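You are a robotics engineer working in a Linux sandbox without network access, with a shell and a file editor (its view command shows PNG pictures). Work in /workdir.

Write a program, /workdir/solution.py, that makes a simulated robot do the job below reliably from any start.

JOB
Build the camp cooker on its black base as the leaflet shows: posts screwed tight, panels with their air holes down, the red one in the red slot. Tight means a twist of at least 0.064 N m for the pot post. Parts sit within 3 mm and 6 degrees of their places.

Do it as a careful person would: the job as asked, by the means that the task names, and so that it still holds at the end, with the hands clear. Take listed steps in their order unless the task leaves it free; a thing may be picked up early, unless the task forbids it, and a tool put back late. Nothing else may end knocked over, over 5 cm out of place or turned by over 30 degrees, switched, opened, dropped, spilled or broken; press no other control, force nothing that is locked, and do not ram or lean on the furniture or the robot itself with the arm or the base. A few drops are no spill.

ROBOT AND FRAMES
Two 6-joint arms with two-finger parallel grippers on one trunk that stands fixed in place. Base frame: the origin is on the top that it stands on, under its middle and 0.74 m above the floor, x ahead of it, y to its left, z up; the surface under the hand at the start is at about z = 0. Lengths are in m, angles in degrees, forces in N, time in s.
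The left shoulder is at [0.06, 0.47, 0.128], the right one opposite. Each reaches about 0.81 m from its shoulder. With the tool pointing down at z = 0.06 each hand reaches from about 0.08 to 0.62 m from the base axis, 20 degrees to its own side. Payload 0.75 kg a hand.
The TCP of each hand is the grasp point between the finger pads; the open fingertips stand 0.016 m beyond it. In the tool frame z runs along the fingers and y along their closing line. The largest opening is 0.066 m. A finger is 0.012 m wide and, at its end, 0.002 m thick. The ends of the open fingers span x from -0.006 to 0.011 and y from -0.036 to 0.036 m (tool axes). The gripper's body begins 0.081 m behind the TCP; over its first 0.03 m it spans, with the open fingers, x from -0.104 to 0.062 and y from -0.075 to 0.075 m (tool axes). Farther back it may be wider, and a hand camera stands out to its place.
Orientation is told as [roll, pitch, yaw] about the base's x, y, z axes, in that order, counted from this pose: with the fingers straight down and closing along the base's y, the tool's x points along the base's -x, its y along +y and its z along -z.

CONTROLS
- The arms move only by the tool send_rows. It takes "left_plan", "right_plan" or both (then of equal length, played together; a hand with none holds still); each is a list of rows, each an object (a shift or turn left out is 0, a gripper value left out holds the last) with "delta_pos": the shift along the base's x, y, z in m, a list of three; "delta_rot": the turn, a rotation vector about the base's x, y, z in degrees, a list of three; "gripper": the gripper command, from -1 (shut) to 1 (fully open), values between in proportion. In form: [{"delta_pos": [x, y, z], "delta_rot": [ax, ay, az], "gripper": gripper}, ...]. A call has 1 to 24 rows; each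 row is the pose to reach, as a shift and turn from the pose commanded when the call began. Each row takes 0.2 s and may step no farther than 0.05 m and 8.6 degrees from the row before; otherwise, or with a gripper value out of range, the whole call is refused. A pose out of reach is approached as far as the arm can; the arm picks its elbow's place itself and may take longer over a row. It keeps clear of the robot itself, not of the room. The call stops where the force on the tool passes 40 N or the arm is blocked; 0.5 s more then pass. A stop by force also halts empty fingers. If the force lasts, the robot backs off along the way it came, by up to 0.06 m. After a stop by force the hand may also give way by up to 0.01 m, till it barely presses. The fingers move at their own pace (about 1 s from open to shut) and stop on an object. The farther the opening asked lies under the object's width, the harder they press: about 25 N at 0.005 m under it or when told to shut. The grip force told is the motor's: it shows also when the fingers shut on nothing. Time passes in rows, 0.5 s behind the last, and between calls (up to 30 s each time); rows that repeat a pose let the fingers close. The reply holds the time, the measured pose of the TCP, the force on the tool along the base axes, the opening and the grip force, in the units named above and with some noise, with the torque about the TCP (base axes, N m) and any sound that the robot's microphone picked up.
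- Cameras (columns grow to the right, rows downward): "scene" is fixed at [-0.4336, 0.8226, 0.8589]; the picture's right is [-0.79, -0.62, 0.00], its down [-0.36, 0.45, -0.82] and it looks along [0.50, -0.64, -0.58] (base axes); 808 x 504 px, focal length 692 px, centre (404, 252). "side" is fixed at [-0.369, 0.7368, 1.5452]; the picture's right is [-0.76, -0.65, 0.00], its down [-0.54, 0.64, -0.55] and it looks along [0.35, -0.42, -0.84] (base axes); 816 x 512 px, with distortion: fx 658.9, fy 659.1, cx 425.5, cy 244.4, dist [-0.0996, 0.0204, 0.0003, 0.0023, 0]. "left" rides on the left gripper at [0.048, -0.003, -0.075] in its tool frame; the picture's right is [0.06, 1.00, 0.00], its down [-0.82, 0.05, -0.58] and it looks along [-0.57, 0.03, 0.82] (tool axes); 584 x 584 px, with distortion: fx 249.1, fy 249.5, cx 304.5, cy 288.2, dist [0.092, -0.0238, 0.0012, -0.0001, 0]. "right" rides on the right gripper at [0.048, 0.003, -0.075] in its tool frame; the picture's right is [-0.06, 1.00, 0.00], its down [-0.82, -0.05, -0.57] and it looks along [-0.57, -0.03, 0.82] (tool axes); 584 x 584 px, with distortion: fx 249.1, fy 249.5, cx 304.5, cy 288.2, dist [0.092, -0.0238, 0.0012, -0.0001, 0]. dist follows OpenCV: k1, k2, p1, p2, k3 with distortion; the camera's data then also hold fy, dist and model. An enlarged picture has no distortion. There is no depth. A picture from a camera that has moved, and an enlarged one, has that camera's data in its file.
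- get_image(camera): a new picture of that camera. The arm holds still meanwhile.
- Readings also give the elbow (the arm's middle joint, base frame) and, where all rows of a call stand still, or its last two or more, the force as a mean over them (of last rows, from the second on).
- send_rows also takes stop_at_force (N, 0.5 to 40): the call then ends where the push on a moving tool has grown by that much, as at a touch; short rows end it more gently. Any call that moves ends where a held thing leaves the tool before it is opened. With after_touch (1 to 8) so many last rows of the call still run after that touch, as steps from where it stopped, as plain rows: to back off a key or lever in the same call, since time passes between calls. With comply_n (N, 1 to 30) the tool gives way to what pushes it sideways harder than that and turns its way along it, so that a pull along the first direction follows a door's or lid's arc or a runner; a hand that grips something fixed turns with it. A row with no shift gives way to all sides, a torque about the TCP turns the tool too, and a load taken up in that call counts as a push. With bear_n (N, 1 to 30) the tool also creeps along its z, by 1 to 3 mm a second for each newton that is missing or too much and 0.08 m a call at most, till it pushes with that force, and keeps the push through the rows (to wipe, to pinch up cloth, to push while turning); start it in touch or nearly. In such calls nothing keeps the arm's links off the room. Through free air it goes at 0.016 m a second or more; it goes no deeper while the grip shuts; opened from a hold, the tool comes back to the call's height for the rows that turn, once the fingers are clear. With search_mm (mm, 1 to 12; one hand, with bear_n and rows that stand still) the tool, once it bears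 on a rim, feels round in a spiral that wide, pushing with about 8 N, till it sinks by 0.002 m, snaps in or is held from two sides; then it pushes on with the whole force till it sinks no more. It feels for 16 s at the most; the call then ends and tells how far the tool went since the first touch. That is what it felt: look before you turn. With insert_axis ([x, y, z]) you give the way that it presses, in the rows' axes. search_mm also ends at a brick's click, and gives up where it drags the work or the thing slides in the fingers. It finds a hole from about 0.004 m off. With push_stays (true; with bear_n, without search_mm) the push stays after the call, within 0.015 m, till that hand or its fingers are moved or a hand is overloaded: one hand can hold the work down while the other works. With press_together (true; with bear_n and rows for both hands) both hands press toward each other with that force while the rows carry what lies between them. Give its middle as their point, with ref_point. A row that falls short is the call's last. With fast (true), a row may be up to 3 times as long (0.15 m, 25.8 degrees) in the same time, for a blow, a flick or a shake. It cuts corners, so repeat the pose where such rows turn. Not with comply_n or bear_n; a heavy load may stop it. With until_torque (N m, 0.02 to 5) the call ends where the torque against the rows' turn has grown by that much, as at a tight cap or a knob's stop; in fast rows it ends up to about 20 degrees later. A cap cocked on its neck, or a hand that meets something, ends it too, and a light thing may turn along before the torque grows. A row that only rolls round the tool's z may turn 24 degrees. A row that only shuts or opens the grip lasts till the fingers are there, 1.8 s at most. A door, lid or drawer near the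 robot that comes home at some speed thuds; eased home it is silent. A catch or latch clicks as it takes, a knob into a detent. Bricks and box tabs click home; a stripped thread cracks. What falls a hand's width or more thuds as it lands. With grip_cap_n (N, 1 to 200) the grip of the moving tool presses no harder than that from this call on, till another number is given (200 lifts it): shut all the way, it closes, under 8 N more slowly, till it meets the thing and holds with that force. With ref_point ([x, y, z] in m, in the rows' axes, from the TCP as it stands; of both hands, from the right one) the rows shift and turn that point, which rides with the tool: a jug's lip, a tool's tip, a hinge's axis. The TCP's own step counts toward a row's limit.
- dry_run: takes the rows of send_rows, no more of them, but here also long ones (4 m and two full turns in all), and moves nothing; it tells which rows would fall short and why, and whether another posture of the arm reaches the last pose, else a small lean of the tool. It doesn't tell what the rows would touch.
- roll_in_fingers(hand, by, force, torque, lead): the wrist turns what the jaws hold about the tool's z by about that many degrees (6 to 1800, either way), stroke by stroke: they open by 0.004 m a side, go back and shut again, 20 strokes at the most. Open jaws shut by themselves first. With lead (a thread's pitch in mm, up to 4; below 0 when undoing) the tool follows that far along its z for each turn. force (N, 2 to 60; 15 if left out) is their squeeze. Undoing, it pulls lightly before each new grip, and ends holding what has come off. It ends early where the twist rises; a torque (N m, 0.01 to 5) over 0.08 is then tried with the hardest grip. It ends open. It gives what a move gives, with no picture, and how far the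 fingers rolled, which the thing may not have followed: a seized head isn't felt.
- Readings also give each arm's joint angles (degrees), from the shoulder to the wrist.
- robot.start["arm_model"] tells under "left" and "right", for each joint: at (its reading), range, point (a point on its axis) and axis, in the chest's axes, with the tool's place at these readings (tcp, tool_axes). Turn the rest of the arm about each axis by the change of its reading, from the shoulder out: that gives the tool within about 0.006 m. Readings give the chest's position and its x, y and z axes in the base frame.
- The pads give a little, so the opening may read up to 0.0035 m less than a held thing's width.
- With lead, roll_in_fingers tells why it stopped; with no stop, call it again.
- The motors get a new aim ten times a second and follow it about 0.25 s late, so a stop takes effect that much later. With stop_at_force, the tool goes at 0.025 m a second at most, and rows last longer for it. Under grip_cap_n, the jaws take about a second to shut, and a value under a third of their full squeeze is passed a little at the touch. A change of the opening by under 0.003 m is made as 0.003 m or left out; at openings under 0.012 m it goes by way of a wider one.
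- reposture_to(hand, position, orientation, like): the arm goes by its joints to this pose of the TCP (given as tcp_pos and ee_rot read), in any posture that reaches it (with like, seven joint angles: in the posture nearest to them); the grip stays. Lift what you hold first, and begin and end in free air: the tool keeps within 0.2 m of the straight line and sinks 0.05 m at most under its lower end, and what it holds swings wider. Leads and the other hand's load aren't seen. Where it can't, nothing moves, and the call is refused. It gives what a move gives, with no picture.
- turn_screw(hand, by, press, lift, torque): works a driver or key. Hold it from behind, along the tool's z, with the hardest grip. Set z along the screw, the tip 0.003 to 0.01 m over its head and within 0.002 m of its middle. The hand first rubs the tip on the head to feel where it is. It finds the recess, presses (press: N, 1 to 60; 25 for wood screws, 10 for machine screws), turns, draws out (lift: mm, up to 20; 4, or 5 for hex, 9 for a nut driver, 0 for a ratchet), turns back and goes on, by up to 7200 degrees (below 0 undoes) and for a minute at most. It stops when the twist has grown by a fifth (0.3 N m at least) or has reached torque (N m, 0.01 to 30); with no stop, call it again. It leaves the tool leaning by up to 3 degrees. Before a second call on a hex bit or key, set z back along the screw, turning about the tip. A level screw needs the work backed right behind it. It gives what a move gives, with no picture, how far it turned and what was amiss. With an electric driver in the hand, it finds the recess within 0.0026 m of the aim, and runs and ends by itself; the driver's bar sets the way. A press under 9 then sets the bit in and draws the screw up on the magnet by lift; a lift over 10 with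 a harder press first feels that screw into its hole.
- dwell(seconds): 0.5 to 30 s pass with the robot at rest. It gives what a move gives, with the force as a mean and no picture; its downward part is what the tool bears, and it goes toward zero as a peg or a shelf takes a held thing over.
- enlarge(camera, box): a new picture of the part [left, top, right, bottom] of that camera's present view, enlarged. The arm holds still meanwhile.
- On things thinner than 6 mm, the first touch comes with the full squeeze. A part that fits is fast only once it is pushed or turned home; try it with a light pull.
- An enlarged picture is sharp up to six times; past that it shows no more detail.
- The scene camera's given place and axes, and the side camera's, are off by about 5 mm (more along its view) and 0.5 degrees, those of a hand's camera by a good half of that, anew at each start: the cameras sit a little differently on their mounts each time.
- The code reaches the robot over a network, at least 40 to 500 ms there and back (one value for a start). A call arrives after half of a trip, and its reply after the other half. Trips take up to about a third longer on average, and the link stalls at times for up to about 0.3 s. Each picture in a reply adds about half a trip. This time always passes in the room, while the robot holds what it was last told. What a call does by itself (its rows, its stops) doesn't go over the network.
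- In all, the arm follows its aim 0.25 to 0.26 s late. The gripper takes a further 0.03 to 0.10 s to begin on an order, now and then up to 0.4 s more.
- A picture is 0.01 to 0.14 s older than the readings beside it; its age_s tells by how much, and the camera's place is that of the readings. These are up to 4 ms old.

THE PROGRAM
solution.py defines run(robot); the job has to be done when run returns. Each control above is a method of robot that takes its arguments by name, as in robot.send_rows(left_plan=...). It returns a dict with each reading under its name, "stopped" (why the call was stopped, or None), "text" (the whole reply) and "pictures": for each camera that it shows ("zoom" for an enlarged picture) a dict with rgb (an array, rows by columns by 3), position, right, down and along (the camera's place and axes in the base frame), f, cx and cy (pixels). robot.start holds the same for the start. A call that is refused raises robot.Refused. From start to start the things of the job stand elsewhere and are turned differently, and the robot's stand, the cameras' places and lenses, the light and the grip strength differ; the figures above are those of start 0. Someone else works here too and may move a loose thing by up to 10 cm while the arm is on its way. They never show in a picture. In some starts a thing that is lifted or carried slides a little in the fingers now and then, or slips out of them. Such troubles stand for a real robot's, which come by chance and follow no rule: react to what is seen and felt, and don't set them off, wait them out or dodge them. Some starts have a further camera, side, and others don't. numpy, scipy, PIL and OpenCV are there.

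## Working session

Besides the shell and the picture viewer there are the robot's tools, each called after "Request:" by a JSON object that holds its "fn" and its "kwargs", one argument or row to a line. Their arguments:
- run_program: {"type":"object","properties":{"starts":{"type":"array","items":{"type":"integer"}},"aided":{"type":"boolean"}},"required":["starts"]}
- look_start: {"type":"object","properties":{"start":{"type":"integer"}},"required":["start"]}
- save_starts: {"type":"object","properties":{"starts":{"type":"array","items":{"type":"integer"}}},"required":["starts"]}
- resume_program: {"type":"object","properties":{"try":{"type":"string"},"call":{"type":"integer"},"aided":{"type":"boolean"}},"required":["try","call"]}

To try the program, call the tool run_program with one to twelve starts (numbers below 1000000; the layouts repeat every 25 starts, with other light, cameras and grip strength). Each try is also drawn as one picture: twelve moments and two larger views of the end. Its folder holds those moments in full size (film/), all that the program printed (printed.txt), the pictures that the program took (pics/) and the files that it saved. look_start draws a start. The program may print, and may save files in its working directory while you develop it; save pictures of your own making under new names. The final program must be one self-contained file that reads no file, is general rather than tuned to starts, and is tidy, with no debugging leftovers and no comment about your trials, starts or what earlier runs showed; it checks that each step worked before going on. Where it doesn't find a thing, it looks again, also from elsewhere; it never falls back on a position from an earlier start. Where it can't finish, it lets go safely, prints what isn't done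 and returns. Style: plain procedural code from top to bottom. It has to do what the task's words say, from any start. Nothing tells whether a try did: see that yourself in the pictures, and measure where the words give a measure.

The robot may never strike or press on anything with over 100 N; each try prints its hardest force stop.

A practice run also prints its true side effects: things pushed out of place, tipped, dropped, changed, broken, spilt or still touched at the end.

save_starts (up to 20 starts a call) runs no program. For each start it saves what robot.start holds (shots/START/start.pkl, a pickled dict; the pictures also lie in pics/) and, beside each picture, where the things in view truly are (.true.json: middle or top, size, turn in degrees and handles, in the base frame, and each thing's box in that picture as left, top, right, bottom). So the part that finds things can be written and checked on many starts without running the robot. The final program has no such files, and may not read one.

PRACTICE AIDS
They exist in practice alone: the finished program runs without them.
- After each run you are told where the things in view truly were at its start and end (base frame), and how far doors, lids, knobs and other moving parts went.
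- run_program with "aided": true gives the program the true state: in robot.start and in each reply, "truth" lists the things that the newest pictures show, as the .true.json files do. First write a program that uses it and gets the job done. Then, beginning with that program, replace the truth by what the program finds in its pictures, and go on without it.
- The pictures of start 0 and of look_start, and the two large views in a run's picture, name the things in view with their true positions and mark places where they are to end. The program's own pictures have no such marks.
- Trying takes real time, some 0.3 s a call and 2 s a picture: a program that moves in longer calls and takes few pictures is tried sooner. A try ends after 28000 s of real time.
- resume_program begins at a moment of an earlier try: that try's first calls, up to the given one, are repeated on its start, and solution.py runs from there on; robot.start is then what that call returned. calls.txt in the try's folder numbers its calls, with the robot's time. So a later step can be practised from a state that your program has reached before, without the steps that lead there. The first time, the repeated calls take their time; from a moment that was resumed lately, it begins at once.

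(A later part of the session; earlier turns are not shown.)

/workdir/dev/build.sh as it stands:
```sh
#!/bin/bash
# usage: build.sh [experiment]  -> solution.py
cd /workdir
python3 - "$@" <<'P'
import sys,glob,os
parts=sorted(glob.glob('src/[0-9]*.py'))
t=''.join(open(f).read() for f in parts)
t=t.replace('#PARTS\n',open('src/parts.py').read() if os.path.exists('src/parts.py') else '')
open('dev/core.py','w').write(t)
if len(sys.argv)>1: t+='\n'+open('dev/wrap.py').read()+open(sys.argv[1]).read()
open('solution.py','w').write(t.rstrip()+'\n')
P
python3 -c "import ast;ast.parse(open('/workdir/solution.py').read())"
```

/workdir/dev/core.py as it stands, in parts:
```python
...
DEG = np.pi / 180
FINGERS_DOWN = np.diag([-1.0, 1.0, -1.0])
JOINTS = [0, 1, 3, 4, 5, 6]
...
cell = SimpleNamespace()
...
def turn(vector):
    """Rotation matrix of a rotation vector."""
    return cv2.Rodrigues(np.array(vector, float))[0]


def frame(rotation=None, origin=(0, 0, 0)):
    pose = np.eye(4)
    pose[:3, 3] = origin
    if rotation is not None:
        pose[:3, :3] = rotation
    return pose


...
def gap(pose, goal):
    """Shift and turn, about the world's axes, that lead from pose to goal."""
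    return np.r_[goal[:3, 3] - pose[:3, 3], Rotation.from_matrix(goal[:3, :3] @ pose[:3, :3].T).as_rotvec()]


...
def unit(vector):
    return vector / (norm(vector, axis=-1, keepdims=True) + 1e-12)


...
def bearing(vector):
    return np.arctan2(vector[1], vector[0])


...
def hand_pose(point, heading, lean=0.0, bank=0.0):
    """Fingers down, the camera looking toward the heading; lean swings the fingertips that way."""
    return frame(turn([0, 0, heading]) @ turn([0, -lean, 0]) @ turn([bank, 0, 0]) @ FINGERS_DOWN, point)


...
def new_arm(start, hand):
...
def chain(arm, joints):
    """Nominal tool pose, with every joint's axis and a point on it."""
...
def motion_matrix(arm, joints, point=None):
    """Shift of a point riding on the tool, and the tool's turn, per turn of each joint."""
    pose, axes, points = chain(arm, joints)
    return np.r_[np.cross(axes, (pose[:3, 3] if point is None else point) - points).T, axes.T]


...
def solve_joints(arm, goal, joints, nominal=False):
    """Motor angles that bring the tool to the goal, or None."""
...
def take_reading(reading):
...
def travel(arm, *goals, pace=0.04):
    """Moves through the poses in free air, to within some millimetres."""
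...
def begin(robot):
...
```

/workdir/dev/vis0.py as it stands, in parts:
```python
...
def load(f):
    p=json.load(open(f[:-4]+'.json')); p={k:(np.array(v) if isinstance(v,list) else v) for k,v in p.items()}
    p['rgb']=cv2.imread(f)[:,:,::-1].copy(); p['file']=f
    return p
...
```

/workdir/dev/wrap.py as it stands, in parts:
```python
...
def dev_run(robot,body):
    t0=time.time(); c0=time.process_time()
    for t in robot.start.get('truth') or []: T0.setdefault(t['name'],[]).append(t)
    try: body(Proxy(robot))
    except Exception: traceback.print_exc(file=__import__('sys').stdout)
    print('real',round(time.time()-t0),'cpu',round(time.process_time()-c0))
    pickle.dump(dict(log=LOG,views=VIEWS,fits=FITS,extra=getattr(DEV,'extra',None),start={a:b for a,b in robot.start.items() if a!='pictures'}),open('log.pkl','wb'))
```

```bash
cd /workdir && cat $(ls -d runs/* | tail -1)/printed.txt | tr -s ' ' 
```

```text
A
[0. 0. 0. 0. 0.1 0. ] [ 0.1 0. -0.1 0. 0. 0. ] [0.1 0.2 0.1]
[0. 0. 0. 0. 0.2 0. ] [ 0.1 0.2 -0.3 0. 0.3 0. ] [-0.5 0.5 -0.4]
[0. 0. 0. 0. 0.3 0. ] [ 0.1 0.2 -0.3 0. 0.3 0. ] [-0.6 0.7 -0.2]
[0. 0. 0. 0. 0.4 0. ] [ 0.1 0.2 -0.3 0. 0.3 0. ] [-0.6 0.9 -0.1]
[0. 0. 0. 0. 0.5 0. ] [ 0.1 0.2 -0.4 0. 0.3 0. ] [-0.5 1. -0.1]
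[0. 0. 0. 0. 0.6 0. ] [ 0.1 0.2 -0.4 0. 0.4 0. ] [-0.9 0.6 -0.1]
[0. 0. 0. 0. 0.7 0. ] [ 0.1 0.2 -0.4 0. 0.4 0. ] [-0.9 0.7 -0.1]
[0. 0. 0. 0. 0.8 0. ] [ 0.2 0.2 -0.4 0. 0.4 0. ] [-0.9 0.7 -0.1]
[0. 0. 0. 0. 0.9 0. ] [ 0.2 0.3 -0.4 0.1 0.5 0. ] [-1. 0.8 -0.1]
[0. 0. 0. 0. 1. 0.] [ 0.2 0.3 -0.4 0.1 0.5 0. ] [-1. 0.8 -0.2]
[0. 0. 0. 0. 0.9 0. ] [ 0.2 0.3 -0.4 0.1 0.5 0. ] [-1.1 0.8 -0.2]
[0. 0. 0. 0. 0.8 0. ] [ 0.2 0.3 -0.4 0.1 0.7 0. ] [-1.4 0. -0.2]
[0. 0. 0. 0. 0.7 0. ] [ 0.2 0.3 -0.4 0.1 0.7 0. ] [-1.4 0. -0.2]
[0. 0. 0. 0. 0.6 0. ] [ 0.2 0.3 -0.5 0.1 0.7 0. ] [-1.4 0.1 -0.2]
[0. 0. 0. 0. 0.5 0. ] [ 0.2 0.3 -0.5 0.1 0.7 0. ] [-1.4 0.2 -0.2]
[0. 0. 0. 0. 0.4 0. ] [ 0.2 0.4 -0.6 0.1 0.7 0. ] [-1.2 0.5 -0.6]
[0. 0. 0. 0. 0.3 0. ] [ 0.2 0.4 -0.7 0.1 0.8 0. ] [-1.2 0.7 -0.3]
[0. 0. 0. 0. 0.2 0. ] [ 0.2 0.4 -0.7 0.1 0.8 0. ] [-1.1 0.8 -0.3]
[0. 0. 0. 0. 0.1 0. ] [ 0.2 0.5 -0.8 0.1 0.8 0. ] [-1. 1. -0.3]
[0. 0. 0. 0. 0. 0.] [ 0.2 0.5 -0.8 -0.1 0. 0. ] [ 0.7 3.1 -0.5]
B
[-0. -0.2 -0. -0. -0. -0. ] [ 0.2 0.5 -0.8 0. 0.4 -0.1] [-0.1 2.2 -0.2]
[-0. -0.4 -0. -0. -0. -0. ] [ 0.2 0.5 -0.8 0.1 -0.1 -0.2] [ 0.7 3.9 -0.2]
[-0. -0.6 -0. -0. -0. -0. ] [ 0.2 0.5 -0.8 0.1 0. -0.2] [ 0.4 3.6 -0.2]
[-0. -0.8 -0. -0. -0. -0. ] [ 0.2 0.5 -0.8 0.1 0.2 -0.2] [-0.1 3.2 -0.1]
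[-0. -0.4 -0. -0. -0. -0. ] [ 0.2 0.5 -0.8 0.1 -0.1 -0.2] [0.2 4.1 0.2]
[0. 0. 0. 0. 0. 0.] [ 0.2 0.5 -0.8 0.1 -0.1 -0.2] [0.1 3.9 0.1]
[-0. -0.8 -0. -0. -0. -0. ] [ 0.2 0.4 -0.8 0.1 0.4 -0.2] [-0.6 2.5 0.1]
[0. 0. 0. 0. 0. 0.] [ 0.2 0.5 -0.9 0.1 0.2 -0.2] [-0.1 3.6 0.6]
C
[0.02 0. 0. 0. 0. 0. ] [ 0.2 0.5 -0.9 0.1 0.1 -0.2] [0.1 4. 0.5]
[0. 0. 0. 0. 0. 0.] [ 0.2 0.5 -0.9 0.1 0.1 -0.2] [0. 4. 0.4]
[0.1 0. 0. 0. 0. 0. ] [ 0.2 0.5 -0.9 0.1 0. -0.2] [0.1 4.2 0.3]
[0. 0. 0. 0. 0. 0.] [ 0.2 0.5 -0.9 0.1 0. -0.2] [0.1 4.2 0.2]
[0.2 0. 0. 0. 0. 0. ] [ 0.2 0.5 -0.9 0.1 0. -0.2] [-0.1 4.1 0.1]
[0. 0. 0. 0. 0. 0.] [ 0.2 0.5 -0.9 0.2 0.1 -0.3] [-0.1 4.1 0. ]
D
[0. 0. 0.2 0. 0. 0. ] [ 0.2 0.5 -0.5 0.2 -0.2 -0.3] [-0.5 3.3 -1.9]
[0. 0. 0.4 0. 0. 0. ] [ 0.2 0.5 -0.3 0.2 -0.2 -0.3] [-1. 2.8 -3. ]
[0. 0. 0.6 0. 0. 0. ] [ 0.2 0.5 -0.2 0.2 -0.2 -0.3] [-1.1 2.7 -3.2]
[0. 0. 0.8 0. 0. 0. ] [ 0.2 0.5 0. 0.2 -0.2 -0.3] [-1.9 1.4 -4.5]
[0. 0. 1. 0. 0. 0.] [ 0.2 0.5 0.4 0.2 -0.3 -0.3] [-2.3 0.6 -6.5]
[0. 0. 1.2 0. 0. 0. ] [ 0.3 0.5 0.4 0.2 -0.3 -0.3] [-2.5 0.5 -6.7]
[0. 0. 1.4 0. 0. 0. ] [ 0.3 0.5 0.6 0.2 -0.3 -0.3] [-3.2 -0.3 -7.4]
[0. 0. 1.6 0. 0. 0. ] [ 0.3 0.5 1. 0.1 -0.4 -0.3] [-3.5 -1.5 -9.6]
[0. 0. 1.8 0. 0. 0. ] [ 0.3 0.5 1. 0.1 -0.2 -0.3] [-3.9 -1.9 -9.6]
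[0. 0. 2. 0. 0. 0.] [ 0.3 0.5 1.3 0.1 -0.4 -0.3] [ -4.3 -2.4 -11. ]
[0. 0. 1.8 0. 0. 0. ] [ 0.3 0.5 1.3 0.1 -0.3 -0.3] [ -4.6 -2.7 -11. ]
[0. 0. 1.6 0. 0. 0. ] [ 0.3 0.5 1.3 0.1 0. -0.3] [ -4.9 -3.6 -10.9]
[0. 0. 1.4 0. 0. 0. ] [ 0.3 0.5 0.8 0.1 0.3 -0.3] [-4.6 -2.3 -8.5]
[0. 0. 1.2 0. 0. 0. ] [ 0.3 0.5 0.7 0.1 0.4 -0.3] [-4.6 -2.2 -8.3]
[0. 0. 1. 0. 0. 0.] [ 0.3 0.5 0.7 0. 0.1 -0.3] [-3.8 -2.2 -8. ]
[0. 0. 0.8 0. 0. 0. ] [ 0.3 0.5 0.7 0.2 -0.1 -0.3] [-3.7 -0.9 -8.2]
[0. 0. 0.6 0. 0. 0. ] [ 0.3 0.5 0.4 0.2 0. -0.3] [-3.3 -0.4 -6.7]
[0. 0. 0.4 0. 0. 0. ] [ 0.3 0.5 -0.1 0.2 0.4 -0.3] [-2.9 0.6 -3.9]
[0. 0. 0.2 0. 0. 0. ] [ 0.3 0.5 -0.1 0.1 0.2 -0.3] [-2. 1. -3.9]
[0. 0. 0. 0. 0. 0.] [ 0.3 0.5 -0.6 0.1 0.3 -0.3] [-1.3 2.3 -1.7]
E
[0. 0. 0. 0. 0.2 0. ] [ 0.3 0.5 -0.7 0. 0.4 -0.3] [-1.1 2.6 -1.3]
[0. 0. 0. 0. 0.4 0. ] [ 0.3 0.6 -0.7 0. 0.3 -0.3] [-1. 3.1 -1.3]
[0. 0. 0. 0. 0.6 0. ] [ 0.3 0.6 -0.7 0.1 0.4 -0.3] [-1.4 2.7 -1.4]
[0. 0. 0. 0. 0.8 0. ] [ 0.3 0.6 -0.7 0.1 0.5 -0.3] [-1.6 2.1 -1.6]
[0. 0. 0. 0. 0.6 0. ] [ 0.3 0.6 -0.7 0.1 0.6 -0.3] [-1.8 1.8 -1.7]
[0. 0. 0. 0. 0.4 0. ] [ 0.3 0.6 -0.7 0.1 0.5 -0.3] [-1.5 2.3 -1.7]
[0. 0. 0. 0. 0.2 0. ] [ 0.3 0.6 -0.7 0.1 0.5 -0.3] [-1.6 2.2 -1.6]
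[0. 0. 0. 0. 0. 0.] [ 0.3 0.6 -0.8 0.1 0.5 -0.3] [-1.5 2.4 -1.5]
F
[-0. -0.8 -0. -0. -0. -0. ] [ 0.3 0.6 -0.8 0.2 0. -0.2] [-0.6 4.5 -1.2]
[0. 0. 0. 0. 0. 0.] [ 0.3 0.6 -0.7 0.2 -0.1 -0.3] [-0.7 4.4 -1.6]
[-0. -0.8 -0. -0. -0. -0. ] [ 0.3 0.6 -0.7 0.1 0.2 -0.2] [-0.9 3.4 -1.2]
[0. 0. 0. 0. 0. 0.] [ 0.3 0.6 -0.8 0.1 -0.1 -0.2] [-0.5 4.2 -1.2]
real 50 cpu 0
```

```bash
cd /workdir && cat > tmp/a.py <<'P'
import pickle,numpy as np,sys
sys.path.insert(0,'dev')
from core import *
np.set_printoptions(precision=2,suppress=True,linewidth=200)
L=pickle.load(open('/workdir/runs/010_start0/log.pkl','rb'))
st=pickle.load(open('shots/0/start.pkl','rb'))
arm=new_arm(st,'right')
cmd=None
for e in L['log'][:57]:
    r=e['r']; q=np.radians(r['right_joint angles'])[JOINTS]
    row=e['args']['right_plan'][-1]
    if cmd is None: cmd=chain(arm,q)[0]; qa=q
    else: cmd=frame(turn(np.radians(row['delta_rot']))@cmd[:3,:3],cmd[:3,3]+row['delta_pos'])
    qa=solve_joints(arm,cmd,qa,nominal=True)
    tau=motion_matrix(arm,q).T@np.r_[r['right_contact_force'],r['right_moment']]
    print(e['n'],((qa-q)/DEG)[[1,2,4]],tau[[1,2,4]])
P
python3 tmp/a.py | tr -s ' '
```

```text
1 [0. 0. 0.] [0.61 1.25 0.76]
2 [-0. 0.1 0.1] [0.03 0.63 0.52]
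3 [-0.2 0.3 -0.1] [0.36 1.23 0.87]
4 [-0.2 0.3 0. ] [0.89 1.53 0.84]
5 [-0.2 0.3 0.1] [0.32 1.34 0.99]
6 [-0.2 0.4 0.2] [-0.04 0.27 0.24]
7 [-0.2 0.4 0.2] [0.08 0.62 0.45]
8 [-0.2 0.4 0.3] [0.06 0.5 0.38]
9 [-0.2 0.4 0.4] [0.06 0.27 0.2 ]
10 [-0.3 0.4 0.4] [0.15 0.42 0.26]
11 [-0.3 0.4 0.5] [0.03 0.4 0.3 ]
12 [-0.3 0.4 0.4] [-0.03 0. -0. ]
13 [-0.3 0.4 0.1] [0.44 0.81 0.44]
14 [-0.3 0.4 0. ] [-0.45 0.22 0.43]
15 [-0.3 0.5 -0.1] [0.35 0.58 0.34]
16 [-0.3 0.5 -0.2] [0.57 0.95 0.55]
17 [-0.4 0.6 -0.3] [0.3 0.84 0.54]
18 [-0.4 0.7 -0.5] [0.65 1.35 0.85]
19 [-0.4 0.7 -0.6] [0.17 0.75 0.54]
20 [-0.5 0.8 -0.7] [-0.06 0.84 0.78]
21 [-0.5 0.8 0. ] [-0.04 0.07 0.08]
22 [-0.7 0.8 -0.4] [0.72 1.11 0.57]
23 [-0.9 0.79 0.1 ] [-0.17 -0.61 -0.4 ]
24 [-1.09 0.79 0.01] [-0.34 -0.01 0.16]
25 [-1.29 0.78 -0.19] [ 0.08 0. -0.05]
26 [-0.89 0.79 0.1 ] [-0.38 -1.01 -0.66]
27 [-0.5 0.8 0.1] [-0.87 -0.5 0. ]
28 [-1.19 0.78 -0.39] [0.83 0.92 0.34]
29 [-0.5 0.9 -0.2] [ 0.07 -0.27 -0.24]
30 [-0.5 0.9 -0.1] [-0.42 -0.34 -0.06]
31 [-0.5 0.9 -0.1] [-0.28 -0.1 0.07]
32 [-0.5 0.9 -0. ] [ 0.04 -0.2 -0.15]
33 [-0.5 0.9 -0. ] [-0.33 -0.3 -0.07]
34 [-0.5 0.9 -0. ] [-0.13 -0.03 0.02]
35 [-0.5 0.9 -0.1] [-0.21 -0.2 -0.06]
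36 [-0.5 0.7 0.2] [-0.39 -0.58 -0.28]
37 [-0.5 0.7 0.2] [-0.01 -0.6 -0.49]
38 [-0.5 0.8 0.2] [-0.48 -0.34 -0.06]
39 [-0.51 0.81 0.2 ] [-0.42 -0.56 -0.26]
40 [-0.51 0.61 0.3 ] [-0.16 -0.5 -0.36]
41 [-0.51 0.81 0.3 ] [-0.39 -0.47 -0.22]
42 [-0.51 0.81 0.3 ] [-0.29 -0.57 -0.34]
43 [-0.51 0.61 0.4 ] [-0.2 -0.42 -0.24]
44 [-0.51 0.81 0.2 ] [-0.26 -0.44 -0.26]
45 [-0.51 0.71 0.4 ] [-0.65 -0.89 -0.39]
46 [-0.51 0.51 0.3 ] [0.3 0.57 0.3 ]
47 [-0.51 0.31 -0. ] [-0.02 0.66 0.51]
48 [-0.51 0.61 -0.3 ] [-0.16 0.81 0.74]
49 [-0.51 0.51 -0.4 ] [0.54 1.04 0.59]
50 [-0.51 0.31 -0.1 ] [0.07 0.68 0.54]
51 [-0.51 0.11 0.1 ] [-0.18 0.34 0.4 ]
52 [-0.5 0.2 -0. ] [0.16 1.04 0.79]
53 [-0.5 0.5 -0.4] [0.17 0.98 0.72]
54 [-0.5 0.3 -0.2] [-0.03 0.5 0.47]
55 [-0.5 0.6 -0.3] [0.79 1.38 0.77]
56 [-0.5 0.7 -0.2] [0.42 0.57 0.28]
57 [-0.6 0.7 0.1] [ 0.13 -0.19 -0.19]
```

```bash
cd /workdir && cat > dev/e5.py <<'P'
def body(robot):
    begin(robot); arm=cell.right
    p=np.array([0.33,-0.05,0.12]); travel(arm,hand_pose(p,bearing(p-arm.shoulder),0))
    take_reading(robot.dwell(seconds=25))
    a0=arm.aim.copy(); q0=np.array(cell.reading['right_joint angles'])[JOINTS]; p0=np.array(cell.reading['right_tcp_pos'])
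    e=np.eye(6)
    def go(d,w=0,**k):
        a=a0+np.array(d)*DEG; o=chain(arm,arm.aim)[0]
        S=[gap(o,chain(arm,x)[0]) for x in ([a+e[5]*w*DEG] if w else [])+[a]]
        r=robot.send_rows(right_plan=[{"delta_pos": s[:3].tolist(), "delta_rot": np.degrees(s[3:]).tolist()} for s in S],**k); arm.aim=a
        print(np.array(d,float)[[1,2,4]],(np.array(r['right_joint angles'])[JOINTS]-q0)[1:5],((np.array(r['right_tcp_pos'])-p0)*1e3),file=open('o.txt','a'))
    for w in (0,4):
        print('A',w,file=open('o.txt','a'))
        for v in list(range(1,9))+list(range(7,-1,-1)): go(e[4]*v*0.2,w)
        print('B',w,file=open('o.txt','a'))
        for v in (-.2,-.4,-.2,0,.2,.4,.2,0): go(e[1]*v,w)
def run(robot): dev_run(robot,body)
P
dev/build.sh dev/e5.py
```

```text
(no output)
```

Request:
{"fn": "run_program", "kwargs": {
  "starts": [0]
}}

```text
start 0: the program ran to its end; ended at 74 s after 50 calls; force stops 0; side effects: none; picture: runs/011_start0/film.png
truly, at the start (base frame, m): priming pan middle [0.163, -0.089, 0.013], turned 28.0 degrees; red can stove middle [0.43, -0.22, 0.032], turned -90.0 degrees; copper filler cover middle [0.34, -0.22, 0.018], turned -90.0 degrees; pot ring middle [0.222, -0.367, 0.02], turned 100.0 degrees; blue brew pot middle [0.41, -0.359, 0.044], turned -90.0 degrees; blue brew lid middle [0.194, 0.307, 0.024], turned -151.0 degrees; low windscreen panel middle [0.4, 0.1, 0.032], turned 0.0 degrees; tall windscreen panel middle [0.4, 0.148, 0.052], turned 0.0 degrees; tall windscreen panel middle [0.4, 0.193, 0.052], turned 0.0 degrees; tall windscreen panel middle [0.4, 0.238, 0.052], turned 0.0 degrees; tall windscreen panel middle [0.4, 0.283, 0.052], turned 0.0 degrees; tall windscreen panel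 middle [0.4, 0.328, 0.052], turned 0.0 degrees; pot post middle [0.265, 0.095, 0.051], turned -90.0 degrees; pot post middle [0.265, 0.15, 0.051], turned -90.0 degrees; pot post middle [0.265, 0.205, 0.051], turned -90.0 degrees; cooker base middle [0.335, -0.055, 0.02], turned -90.0 degrees
truly, at the end (base frame, m): priming pan middle [0.163, -0.089, 0.013], turned 28.0 degrees; red can stove middle [0.43, -0.22, 0.032], turned -90.0 degrees; copper filler cover middle [0.34, -0.22, 0.018], turned -90.0 degrees; pot ring middle [0.222, -0.367, 0.02], turned 100.0 degrees; blue brew pot middle [0.41, -0.359, 0.044], turned -90.0 degrees; blue brew lid middle [0.194, 0.307, 0.024], turned -151.0 degrees; low windscreen panel middle [0.4, 0.1, 0.032], turned 0.0 degrees; tall windscreen panel middle [0.4, 0.148, 0.052], turned 0.0 degrees; tall windscreen panel middle [0.4, 0.193, 0.052], turned 0.0 degrees; tall windscreen panel middle [0.4, 0.238, 0.052], turned 0.0 degrees; tall windscreen panel middle [0.4, 0.283, 0.052], turned 0.0 degrees; tall windscreen panel middle [0.4, 0.328, 0.052], turned 0.0 degrees; pot post middle [0.265, 0.095, 0.051], turned -90.0 degrees; pot post middle [0.265, 0.15, 0.051], turned -90.0 degrees; pot post middle [0.265, 0.205, 0.051], turned -90.0 degrees; cooker base middle [0.335, -0.055, 0.02], turned -90.0 degrees
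real 51 cpu 0
```

```bash
cd /workdir && cat $(ls -d runs/* | tail -1)/o.txt | tr -s ' ' 
```

```text
A 0
[0. 0. 0.2] [0. 0. 0. 0.1] [-0.4 -0.4 0. ]
[0. 0. 0.4] [0. 0. 0. 0.1] [-0.4 -0.4 0. ]
[0. 0. 0.6] [0. 0. 0. 0.3] [-0.6 -1. 0. ]
[0. 0. 0.8] [0. 0. 0.1 0.9] [-2.5 -2.4 -0.2]
[0. 0. 1.] [0.1 0. 0.1 0.7] [-2. -1.4 -0.2]
[0. 0. 1.2] [ 0.1 0. -0.1 0.8] [-1.3 -2.3 -0.2]
[0. 0. 1.4] [ 0.1 0. -0.1 0.9] [-1.6 -2.7 -0.3]
[0. 0. 1.6] [0.1 0. 0.1 1.6] [-3.6 -4.4 -0.4]
[0. 0. 1.4] [0.1 0. 0.1 1.4] [-2.9 -3.7 -0.3]
[0. 0. 1.2] [0.1 0. 0.1 1.3] [-2.8 -3.6 -0.3]
[0. 0. 1.] [0.1 0. 0.1 1.2] [-2.5 -3.2 -0.3]
[0. 0. 0.8] [0.1 0. 0.1 1.3] [-2.5 -3.2 -0.2]
[0. 0. 0.6] [ 0.1 -0.1 -0.1 0.5] [-1. -1. -0.3]
[0. 0. 0.4] [ 0.1 -0.1 -0.1 0.5] [-1. -0.9 -0.4]
[0. 0. 0.2] [ 0.1 -0.1 -0.1 0.4] [-0.8 -0.5 -0.4]
[0. 0. 0.] [ 0.1 -0.1 -0.1 0.4] [-0.7 -0.5 -0.5]
B 0
[-0.2 -0. -0. ] [ 0.1 -0.4 -0.1 0.6] [-0.7 -0.2 1. ]
[-0.4 -0. -0. ] [ 0.1 -0.2 0.1 -0.2] [0.3 2.1 0.1]
[-0.2 -0. -0. ] [ 0.1 -0.2 0.1 0. ] [-0.5 1.3 0.1]
[0. 0. 0.] [ 0.1 -0.2 0.1 -0.1] [-0.2 1.8 0.1]
[0.2 0. 0. ] [ 0.1 -0.2 0.1 -0.2] [0. 1.9 0. ]
[0.4 0. 0. ] [ 0.3 -0.2 0. 0.2] [-0.3 0.5 -1.5]
[0.2 0. 0. ] [ 0.3 -0.2 0. 0.4] [-0.8 -0.2 -1.7]
[0. 0. 0.] [ 0.3 -0.2 0. 0.2] [-0.4 0.7 -1.7]
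A 4
[0. 0. 0.2] [ 0.3 -0.2 0. 0.4] [-0.8 -0.2 -1.6]
[0. 0. 0.4] [ 0.3 -0.2 0. 0.6] [-1.2 -0.7 -1.6]
[0. 0. 0.6] [ 0.3 -0.2 0. 1. ] [-1.8 -1.8 -1.4]
[0. 0. 0.8] [ 0.3 -0.2 0. 1. ] [-1.9 -1.8 -1.3]
[0. 0. 1.] [ 0.3 -0.2 0. 1.5] [-2.9 -3.1 -1.3]
[0. 0. 1.2] [ 0.3 -0.3 0. 1.5] [-2.9 -3.1 -1.3]
[0. 0. 1.4] [ 0.4 -0.3 0. 1.3] [-2.5 -2.6 -1.3]
[0. 0. 1.6] [ 0.4 -0.3 0. 1.4] [-2.9 -2.8 -1.3]
[0. 0. 1.4] [ 0.4 -0.1 0.1 1.2] [-2.7 -2.6 -2. ]
[0. 0. 1.2] [ 0.3 -0.1 0. 1.3] [-2.8 -2.8 -2.1]
[0. 0. 1.] [ 0.3 -0.1 0. 1.3] [-2.8 -2.8 -2.1]
[0. 0. 0.8] [ 0.4 -0.1 -0.1 0.7] [-1.6 -1.3 -2.1]
[0. 0. 0.6] [ 0.3 -0.1 -0.1 0.5] [-1. -0.6 -2.3]
[0. 0. 0.4] [ 0.3 -0.1 -0.1 0.4] [-0.9 -0.4 -2.3]
[0. 0. 0.2] [ 0.4 -0.1 -0.1 0.4] [-0.9 -0.4 -2.2]
[0. 0. 0.] [ 0.4 -0.1 0.2 0.2] [-1.5 0.6 -2.1]
B 4
[-0.2 -0. -0. ] [ 0.4 -0.1 0.1 0. ] [-1. 0.9 -2. ]
[-0.4 -0. -0. ] [ 0.3 -0.1 0. 0.3] [-1.2 0.2 -2. ]
[-0.2 -0. -0. ] [ 0.3 -0.1 0.1 0.3] [-1.4 0.4 -1.9]
[0. 0. 0.] [ 0.3 -0.2 0. -0.1] [-0.5 1.7 -1.9]
[0.2 0. 0. ] [ 0.3 -0.1 0. 0. ] [-0.8 1.3 -2. ]
[0.4 0. 0. ] [ 0.4 -0.1 0.1 -0.1] [-0.7 1.6 -2.1]
[0.2 0. 0. ] [ 0.4 -0.1 0.1 0. ] [-1. 1.3 -2.1]
[0. 0. 0.] [ 0.4 -0.1 0.1 -0.2] [-0.5 2.1 -2.2]
```

```bash
cd /workdir && python3 - <<'P'
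s=open('dev/e5.py').read()
i=s.index('    for w in (0,4):')
s=s[:i]+'''    for k in (dict(comply_n=30),dict(stop_at_force=35),dict(fast=True),'rep'):
        print('A',k,file=open('o.txt','a'))
        if k=='rep':
            def go(d,**_):
                T=chain(arm,a0+np.array(d)*DEG)[0]
                r=robot.reposture_to(hand='right',position=T[:3,3].tolist(),orientation=Rotation.from_matrix(T[:3,:3]@FINGERS_DOWN).as_euler('xyz',degrees=True).tolist())
                print(np.array(d,float)[[1,2,4]],(np.array(r['right_joint angles'])[JOINTS]-q0)[1:5],((np.array(r['right_tcp_pos'])-p0)*1e3),r['clock'],file=open('o.txt','a'))
            k={}
        for v in list(range(1,7))+list(range(5,-1,-1)): go(e[4]*v*0.2,**k)
        for v in (-.2,-.4,-.2,0,.2,0): go(e[1]*v,**k)
def run(robot): dev_run(robot,body)
'''
open('dev/e5.py','w').write(s)
P
dev/build.sh dev/e5.py
```

```text
(no output)
```

Request:
{"fn": "run_program", "kwargs": {
  "starts": [0]
}}

```text
start 0: the program ran to its end; ended at 88 s after 74 calls; force stops 0; side effects: none; picture: runs/012_start0/film.png
truly, at the start (base frame, m): priming pan middle [0.163, -0.089, 0.013], turned 28.0 degrees; red can stove middle [0.43, -0.22, 0.032], turned -90.0 degrees; copper filler cover middle [0.34, -0.22, 0.018], turned -90.0 degrees; pot ring middle [0.222, -0.367, 0.02], turned 100.0 degrees; blue brew pot middle [0.41, -0.359, 0.044], turned -90.0 degrees; blue brew lid middle [0.194, 0.307, 0.024], turned -151.0 degrees; low windscreen panel middle [0.4, 0.1, 0.032], turned 0.0 degrees; tall windscreen panel middle [0.4, 0.148, 0.052], turned 0.0 degrees; tall windscreen panel middle [0.4, 0.193, 0.052], turned 0.0 degrees; tall windscreen panel middle [0.4, 0.238, 0.052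], turned 0.0 degrees; tall windscreen panel middle [0.4, 0.283, 0.052], turned 0.0 degrees; tall windscreen panel middle [0.4, 0.328, 0.052], turned 0.0 degrees; pot post middle [0.265, 0.095, 0.051], turned -90.0 degrees; pot post middle [0.265, 0.15, 0.051], turned -90.0 degrees; pot post middle [0.265, 0.205, 0.051], turned -90.0 degrees; cooker base middle [0.335, -0.055, 0.02], turned -90.0 degrees
truly, at the end (base frame, m): priming pan middle [0.163, -0.089, 0.013], turned 28.0 degrees; red can stove middle [0.43, -0.22, 0.032], turned -90.0 degrees; copper filler cover middle [0.34, -0.22, 0.018], turned -90.0 degrees; pot ring middle [0.222, -0.367, 0.02], turned 100.0 degrees; blue brew pot middle [0.41, -0.359, 0.044], turned -90.0 degrees; blue brew lid middle [0.194, 0.307, 0.024], turned -151.0 degrees; low windscreen panel middle [0.4, 0.1, 0.032], turned 0.0 degrees; tall windscreen panel middle [0.4, 0.148, 0.052], turned 0.0 degrees; tall windscreen panel middle [0.4, 0.193, 0.052], turned 0.0 degrees; tall windscreen panel middle [0.4, 0.238, 0.052], turned 0.0 degrees; tall windscreen panel middle [0.4, 0.283, 0.052], turned 0.0 degrees; tall windscreen panel middle [0.4, 0.328, 0.052], turned 0.0 degrees; pot post middle [0.265, 0.095, 0.051], turned -90.0 degrees; pot post middle [0.265, 0.15, 0.051], turned -90.0 degrees; pot post middle [0.265, 0.205, 0.051], turned -90.0 degrees; cooker base middle [0.335, -0.055, 0.02], turned -90.0 degrees
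real 65 cpu 0
```

```bash
cd /workdir && cat $(ls -d runs/* | tail -1)/o.txt | tr -s ' ' 
```

```text
A {'comply_n': 30}
[0. 0. 0.2] [0. 0. 0. 0.3] [-0.4 -0.6 0. ]
[0. 0. 0.4] [0. 0. 0. 0.3] [-0.4 -0.6 0. ]
[0. 0. 0.6] [0. 0. 0. 0.4] [-0.7 -0.9 0. ]
[0. 0. 0.8] [0. 0. 0. 0.4] [-0.8 -0.9 0. ]
[0. 0. 1.] [0. 0. 0.1 1.2] [-2.7 -2.9 0. ]
[0. 0. 1.2] [0. 0. 0.2 1.2] [-2.7 -2.9 0. ]
[0. 0. 1.] [0. 0. 0.2 1.2] [-2.7 -2.9 0. ]
[0. 0. 0.8] [0. 0. 0.2 1.1] [-2.5 -2.5 0. ]
[0. 0. 0.6] [0.1 0. 0.2 1.1] [-2.6 -2.6 0.1]
[0. 0. 0.4] [ 0.1 -0.1 0. 0.5] [-1. -1. -0.1]
[0. 0. 0.2] [ 0.1 -0.1 0. 0.5] [-1. -1. -0.1]
[0. 0. 0.] [ 0.1 -0.1 0. 0.5] [-1. -0.9 0. ]
[-0.2 -0. -0. ] [ 0.1 -0.2 0. 0.6] [-0.9 -0.4 0.9]
[-0.4 -0. -0. ] [ 0.1 -0.2 -0.1 0.1] [0.4 0.8 0.6]
[-0.2 -0. -0. ] [ 0.1 -0.2 -0.1 0. ] [0.4 0.9 0.3]
[0. 0. 0.] [ 0.1 -0.2 -0.1 0. ] [0.3 0.7 0.3]
[0.2 0. 0. ] [ 0.1 -0.2 -0.1 -0.1] [0.4 0.9 0.2]
[0. 0. 0.] [ 0.1 -0.1 -0.1 -0.1] [0.4 1.1 0.1]
A {'stop_at_force': 35}
[0. 0. 0.2] [ 0.1 -0.1 -0.1 -0.1] [0.4 1.3 0.2]
[0. 0. 0.4] [ 0.1 -0.1 0.1 0.6] [-1.5 -0.8 0.2]
[0. 0. 0.6] [ 0.1 -0.1 0.1 0.6] [-1.5 -0.7 0.2]
[0. 0. 0.8] [ 0.1 -0.1 0.1 0.6] [-1.6 -0.7 0.2]
[0. 0. 1.] [ 0.1 -0.1 0.1 0.7] [-1.7 -0.9 0.1]
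[0. 0. 1.2] [ 0.1 -0.1 0. 1.6] [-3.4 -3.9 0.1]
[0. 0. 1.] [ 0.1 -0.1 0. 1.3] [-2.8 -2.9 0. ]
[0. 0. 0.8] [ 0.1 -0.1 0. 1.2] [-2.5 -2.1 -0.1]
[0. 0. 0.6] [ 0.1 -0.2 0. 1.2] [-2.5 -2.1 -0.1]
[0. 0. 0.4] [ 0.1 -0.2 0. 1.1] [-2.3 -1.8 0. ]
[0. 0. 0.2] [ 0.2 -0.2 -0.1 0.3] [-0.2 0. 0.1]
[0. 0. 0.] [ 0.2 -0.2 -0.1 0.4] [-0.5 -0.4 0. ]
[-0.2 -0. -0. ] [ 0.2 -0.2 0.1 0.2] [-1. 0.9 0.1]
[-0.4 -0. -0. ] [ 0.2 -0.2 0.1 0.3] [-0.9 0.7 0.1]
[-0.2 -0. -0. ] [ 0.2 -0.2 0.1 0.3] [-0.9 0.7 0.1]
[0. 0. 0.] [ 0.2 -0.2 0.1 0.1] [-0.6 1.2 0.1]
[0.2 0. 0. ] [ 0.2 -0.2 0.1 -0.1] [-0.3 1.7 -0.1]
[0. 0. 0.] [ 0.2 -0.2 0.1 0.3] [-0.9 0.6 -0.2]
A {'fast': True}
[0. 0. 0.2] [ 0.2 -0.2 0.1 0.3] [-0.9 0.6 -0.2]
[0. 0. 0.4] [ 0.2 -0.2 0.1 0.3] [-1. 0.5 -0.3]
[0. 0. 0.6] [ 0.2 -0.2 0.1 0.4] [-1.2 0.4 -0.3]
[0. 0. 0.8] [ 0.2 -0.2 0.1 0.4] [-1.2 0.3 -0.4]
[0. 0. 1.] [ 0.2 -0.2 0.1 1.2] [-2.9 -2.2 -0.4]
[0. 0. 1.2] [ 0.2 -0.2 0.1 1.3] [-3.2 -2.5 -0.4]
[0. 0. 1.] [ 0.2 -0.2 0.1 1.2] [-2.9 -2.1 -0.4]
[0. 0. 0.8] [ 0.2 -0.2 0.1 1.2] [-2.8 -2. -0.4]
[0. 0. 0.6] [ 0.2 -0.2 0.1 1.2] [-2.8 -2. -0.4]
[0. 0. 0.4] [ 0.2 -0.2 0. 0.6] [-1.5 -0.4 -0.3]
[0. 0. 0.2] [ 0.2 -0.2 0. 0.6] [-1.4 -0.3 -0.3]
[0. 0. 0.] [ 0.2 -0.2 0. 0.6] [-1.4 -0.3 -0.3]
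[-0.2 -0. -0. ] [ 0.2 -0.3 -0.1 0.1] [ 0.1 0.9 -0.4]
[-0.4 -0. -0. ] [ 0.2 -0.3 -0.1 0.2] [-0.1 0.7 -0.3]
[-0.2 -0. -0. ] [ 0.2 -0.3 -0.1 0.2] [ 0. 0.8 -0.3]
[0. 0. 0.] [ 0.2 -0.2 -0.1 0.1] [ 0.1 1.1 -0.4]
[0.2 0. 0. ] [ 0.2 -0.2 -0.1 0. ] [ 0.2 1.2 -0.6]
[0. 0. 0.] [ 0.2 -0.2 -0.1 0.1] [-0.2 0.7 -0.7]
A rep
[0. 0. 0.2] [ 0.7 0.5 -0.1 0.1] [-1.6 -1.5 -8. ] 74.2
[0. 0. 0.4] [ 0.7 0.5 -0.1 0.1] [-1.8 -1.7 -8.5] 75.0
[0. 0. 0.6] [ 0.9 0.7 -0.1 0.7] [ -3.5 -4.3 -10.9] 75.8
[0. 0. 0.8] [ 0.9 0.7 -0.1 0.7] [ -3.5 -4.3 -11. ] 76.6
[0. 0. 1.] [ 0.9 0.7 -0.1 0.7] [ -3.4 -4.2 -11.1] 77.4
[0. 0. 1.2] [ 0.9 0.8 -0.1 0.5] [ -3.6 -4.5 -11.8] 78.2
[0. 0. 1.] [ 0.9 0.9 -0.1 0.5] [ -3.7 -4.6 -12. ] 79.0
[0. 0. 0.8] [ 0.9 0.9 -0.1 0.5] [ -3.7 -4.7 -12.1] 79.9
[0. 0. 0.6] [ 0.9 0.9 -0.1 0.8] [ -4.1 -5.3 -12.3] 80.7
[0. 0. 0.4] [ 0.9 0.9 -0.1 0.5] [ -3.6 -4.5 -12.1] 81.5
[0. 0. 0.2] [ 1. 0.9 -0.1 0.3] [ -3.1 -3.7 -12.2] 82.5
[0. 0. 0.] [ 1. 0.8 -0.1 0.3] [ -3. -3.6 -12.2] 83.3
[-0.2 -0. -0. ] [ 1. 0.8 -0.1 0.2] [ -2.8 -3.3 -12.2] 84.3
[-0.4 -0. -0. ] [ 1. 0.8 -0.1 0.1] [ -2.2 -3. -12.1] 85.1
[-0.2 -0. -0. ] [ 1. 0.8 -0.2 -0.3] [ -1.3 -1.9 -12.3] 85.9
[0. 0. 0.] [ 1. 0.8 -0.2 0. ] [ -2. -3. -12.2] 86.7
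[0.2 0. 0. ] [ 1. 0.8 -0.2 -0.3] [ -1.6 -2.3 -12.4] 87.5
[0. 0. 0.] [ 1. 0.8 -0.2 -0.2] [ -1.8 -2.6 -12.5] 88.3
```

```bash
cd /workdir && cat > dev/e5.py <<'P'
def body(robot):
    begin(robot); arm=cell.right; o_=open('o.txt','a')
    p=np.array([0.33,-0.05,0.12]); travel(arm,hand_pose(p,bearing(p-arm.shoulder),0))
    take_reading(robot.dwell(seconds=25))
    a0=arm.aim.copy(); q0=np.array(cell.reading['right_joint angles'])[JOINTS]; p0=np.array(cell.reading['right_tcp_pos'])
    e=np.eye(6); rad=unit((p-arm.shoulder)*[1,1,0])
    def f(r): return '%5.2f(%4.1f)'%((np.array(r['right_tcp_pos'])-p0)@rad*1e3,r['right_joint angles'][5]-q0[4])
    def go(ds,waits=(0.5,2)):
        o=chain(arm,arm.aim)[0]; A=[a0+np.array(d)*DEG for d in ds]
        S=[gap(o,chain(arm,x)[0]) for x in A]
        r=robot.send_rows(right_plan=[{"delta_pos": s[:3].tolist(), "delta_rot": np.degrees(s[3:]).tolist()} for s in S]); arm.aim=A[-1]
        print(np.array(ds[-1],float)[[1,2,4]],f(r),*[f(robot.dwell(seconds=w)) for w in waits],(np.array(r['right_joint angles'])[JOINTS]-q0)[:4],file=o_)
    print('small',file=o_)
    for v in (.5,0,-.5,0): go([e[4]*v],(1,4,10))
    print('slow roll',file=o_)
    for v in (0,0,0,.2,.4,.6,.4,.2,0): go([e[4]*v+e[5]*w for w in (1,2,3,2,1,0)])
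    print('pitch from above',file=o_)
    for v in (0,0,.2,.4,.6,.4,.2,0): go([e[4]*(v+w) for w in (1,2,1,0)])
    print('waist only',file=o_)
    for v in (.3,0,.3,0,-.3,0): go([e[0]*v],())
    print('shoulder only',file=o_)
    for v in (.1,0,.1,0,.3,0,.3,0,.3,0): go([e[1]*v],())
    o_.close()
def run(robot): dev_run(robot,body)
P
dev/build.sh dev/e5.py
```

```text
(no output)
```

Request:
{"fn": "run_program", "kwargs": {
  "starts": [0]
}}

```text
start 0: the program ran to its end; ended at 204 s after 85 calls; force stops 0; side effects: none; picture: runs/013_start0/film.png
truly, at the start (base frame, m): priming pan middle [0.163, -0.089, 0.013], turned 28.0 degrees; red can stove middle [0.43, -0.22, 0.032], turned -90.0 degrees; copper filler cover middle [0.34, -0.22, 0.018], turned -90.0 degrees; pot ring middle [0.222, -0.367, 0.02], turned 100.0 degrees; blue brew pot middle [0.41, -0.359, 0.044], turned -90.0 degrees; blue brew lid middle [0.194, 0.307, 0.024], turned -151.0 degrees; low windscreen panel middle [0.4, 0.1, 0.032], turned 0.0 degrees; tall windscreen panel middle [0.4, 0.148, 0.052], turned 0.0 degrees; tall windscreen panel middle [0.4, 0.193, 0.052], turned 0.0 degrees; tall windscreen panel middle [0.4, 0.238, 0.052], turned 0.0 degrees; tall windscreen panel middle [0.4, 0.283, 0.052], turned 0.0 degrees; tall windscreen panel middle [0.4, 0.328, 0.052], turned 0.0 degrees; pot post middle [0.265, 0.095, 0.051], turned -90.0 degrees; pot post middle [0.265, 0.15, 0.051], turned -90.0 degrees; pot post middle [0.265, 0.205, 0.051], turned -90.0 degrees; cooker base middle [0.335, -0.055, 0.02], turned -90.0 degrees
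truly, at the end (base frame, m): priming pan middle [0.163, -0.089, 0.013], turned 28.0 degrees; red can stove middle [0.43, -0.22, 0.032], turned -90.0 degrees; copper filler cover middle [0.34, -0.22, 0.018], turned -90.0 degrees; pot ring middle [0.222, -0.367, 0.02], turned 100.0 degrees; blue brew pot middle [0.41, -0.359, 0.044], turned -90.0 degrees; blue brew lid middle [0.194, 0.307, 0.024], turned -151.0 degrees; low windscreen panel middle [0.4, 0.1, 0.032], turned 0.0 degrees; tall windscreen panel middle [0.4, 0.148, 0.052], turned 0.0 degrees; tall windscreen panel middle [0.4, 0.193, 0.052], turned 0.0 degrees; tall windscreen panel middle [0.4, 0.238, 0.052], turned 0.0 degrees; tall windscreen panel middle [0.4, 0.283, 0.052], turned 0.0 degrees; tall windscreen panel middle [0.4, 0.328, 0.052], turned 0.0 degrees; pot post middle [0.265, 0.095, 0.051], turned -90.0 degrees; pot post middle [0.265, 0.15, 0.051], turned -90.0 degrees; pot post middle [0.265, 0.205, 0.051], turned -90.0 degrees; cooker base middle [0.335, -0.055, 0.02], turned -90.0 degrees
real 150 cpu 0
```

```bash
cd /workdir && cat $(ls -d runs/* | tail -1)/o.txt | tr -s ' ' 
```

```text
small
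[0. 0. 0.5] -0.41( 0.1) -0.61( 0.1) -1.08( 0.3) -1.15( 0.3) [0. 0. 0. 0.]
[0. 0. 0.] -0.93( 0.4) -0.71( 0.4) -0.40( 0.3) 0.07( 0.3) [0.1 0.1 0. 0. ]
[-0. -0. -0.5] 1.98(-0.1) 2.48(-0.2) 2.56(-0.3) 2.68(-0.4) [ 0.1 0.2 -0.3 -0.1]
[0. 0. 0.] 1.99(-0.2) 1.63(-0.2) 1.21(-0.2) 0.80(-0.2) [ 0.2 0.3 -0.2 -0.2]
slow roll
[0. 0. 0.] -0.01( 0.1) 0.05( 0.1) 0.13( 0.1) [ 0.2 0.3 0. -0.1]
[0. 0. 0.] 0.27( 0.0) 0.27( 0.0) 0.41( 0.0) [ 0.2 0.3 0. -0.1]
[0. 0. 0.] 0.13( 0.1) 0.19( 0.1) 0.19( 0.1) [ 0.2 0.3 -0.1 -0.1]
[0. 0. 0.2] -0.92( 0.4) -0.92( 0.4) -0.78( 0.4) [ 0.2 0.3 -0.1 -0.1]
[0. 0. 0.4] -0.61( 0.3) -0.70( 0.3) -0.83( 0.3) [ 0.2 0.3 -0.1 -0.1]
[0. 0. 0.6] -1.17( 0.4) -1.25( 0.4) -1.33( 0.4) [ 0.2 0.3 0. -0.1]
[0. 0. 0.4] -0.58( 0.1) -0.58( 0.1) -0.67( 0.1) [ 0.2 0.3 0. -0.1]
[0. 0. 0.2] -0.67( 0.1) -0.58( 0.1) -0.53( 0.1) [ 0.2 0.3 0.1 -0.1]
[0. 0. 0.] -0.39( 0.1) -0.25( 0.1) 0.02( 0.1) [ 0.2 0.3 0. -0.1]
pitch from above
[0. 0. 0.] -1.47( 0.5) -1.19( 0.5) -0.83( 0.5) [ 0.2 0.3 -0.1 0. ]
[0. 0. 0.] 0.72( 0.2) 0.86( 0.1) 0.94( 0.1) [ 0.2 0.3 -0.3 0. ]
[0. 0. 0.2] -1.50( 0.7) -1.36( 0.7) -1.08( 0.7) [ 0.2 0.4 -0.3 0. ]
[0. 0. 0.4] -0.25( 0.6) -0.25( 0.6) -0.30( 0.5) [ 0.2 0.4 -0.3 0.1]
[0. 0. 0.6] -1.72( 0.9) -1.66( 0.9) -1.66( 0.9) [ 0.2 0.4 -0.3 0.1]
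[0. 0. 0.4] -1.59( 0.6) -1.50( 0.6) -1.36( 0.6) [ 0.2 0.4 -0.1 0. ]
[0. 0. 0.2] -0.28( 0.3) -0.28( 0.3) -0.14( 0.3) [ 0.2 0.4 -0.2 0.1]
[0. 0. 0.] 0.19( 0.2) 0.61( 0.1) 0.75( 0.1) [ 0.2 0.4 -0.2 0. ]
waist only
[0. 0. 0.] 0.91( 0.0) [ 0.2 0.4 -0.2 0. ]
[0. 0. 0.] 0.91( 0.0) [ 0.2 0.4 -0.2 0. ]
[0. 0. 0.] 0.91( 0.0) [ 0.2 0.4 -0.2 0. ]
[0. 0. 0.] 0.91( 0.0) [ 0.2 0.4 -0.2 0. ]
[-0. -0. -0.] 1.05( 0.0) [ 0.2 0.4 -0.2 0. ]
[0. 0. 0.] 1.19(-0.1) [ 0.2 0.4 -0.2 0. ]
shoulder only
[0.1 0. 0. ] 1.19(-0.1) [ 0.2 0.4 -0.2 0. ]
[0. 0. 0.] 1.11(-0.1) [ 0.2 0.4 -0.2 0. ]
[0.1 0. 0. ] 1.11(-0.1) [ 0.2 0.4 -0.2 0. ]
[0. 0. 0.] 1.11(-0.1) [ 0.2 0.4 -0.2 0. ]
[0.3 0. 0. ] 0.61( 0.0) [ 0.2 0.4 -0.2 0. ]
[0. 0. 0.] 0.61( 0.1) [ 0.2 0.4 -0.2 0. ]
[0.3 0. 0. ] 0.33( 0.1) [ 0.2 0.4 -0.2 0. ]
[0. 0. 0.] 0.91(-0.1) [ 0.2 0.4 -0.2 0. ]
[0.3 0. 0. ] 0.69( 0.0) [ 0.2 0.4 -0.1 0. ]
[0. 0. 0.] 0.69( 0.0) [ 0.2 0.4 -0.1 0. ]
```

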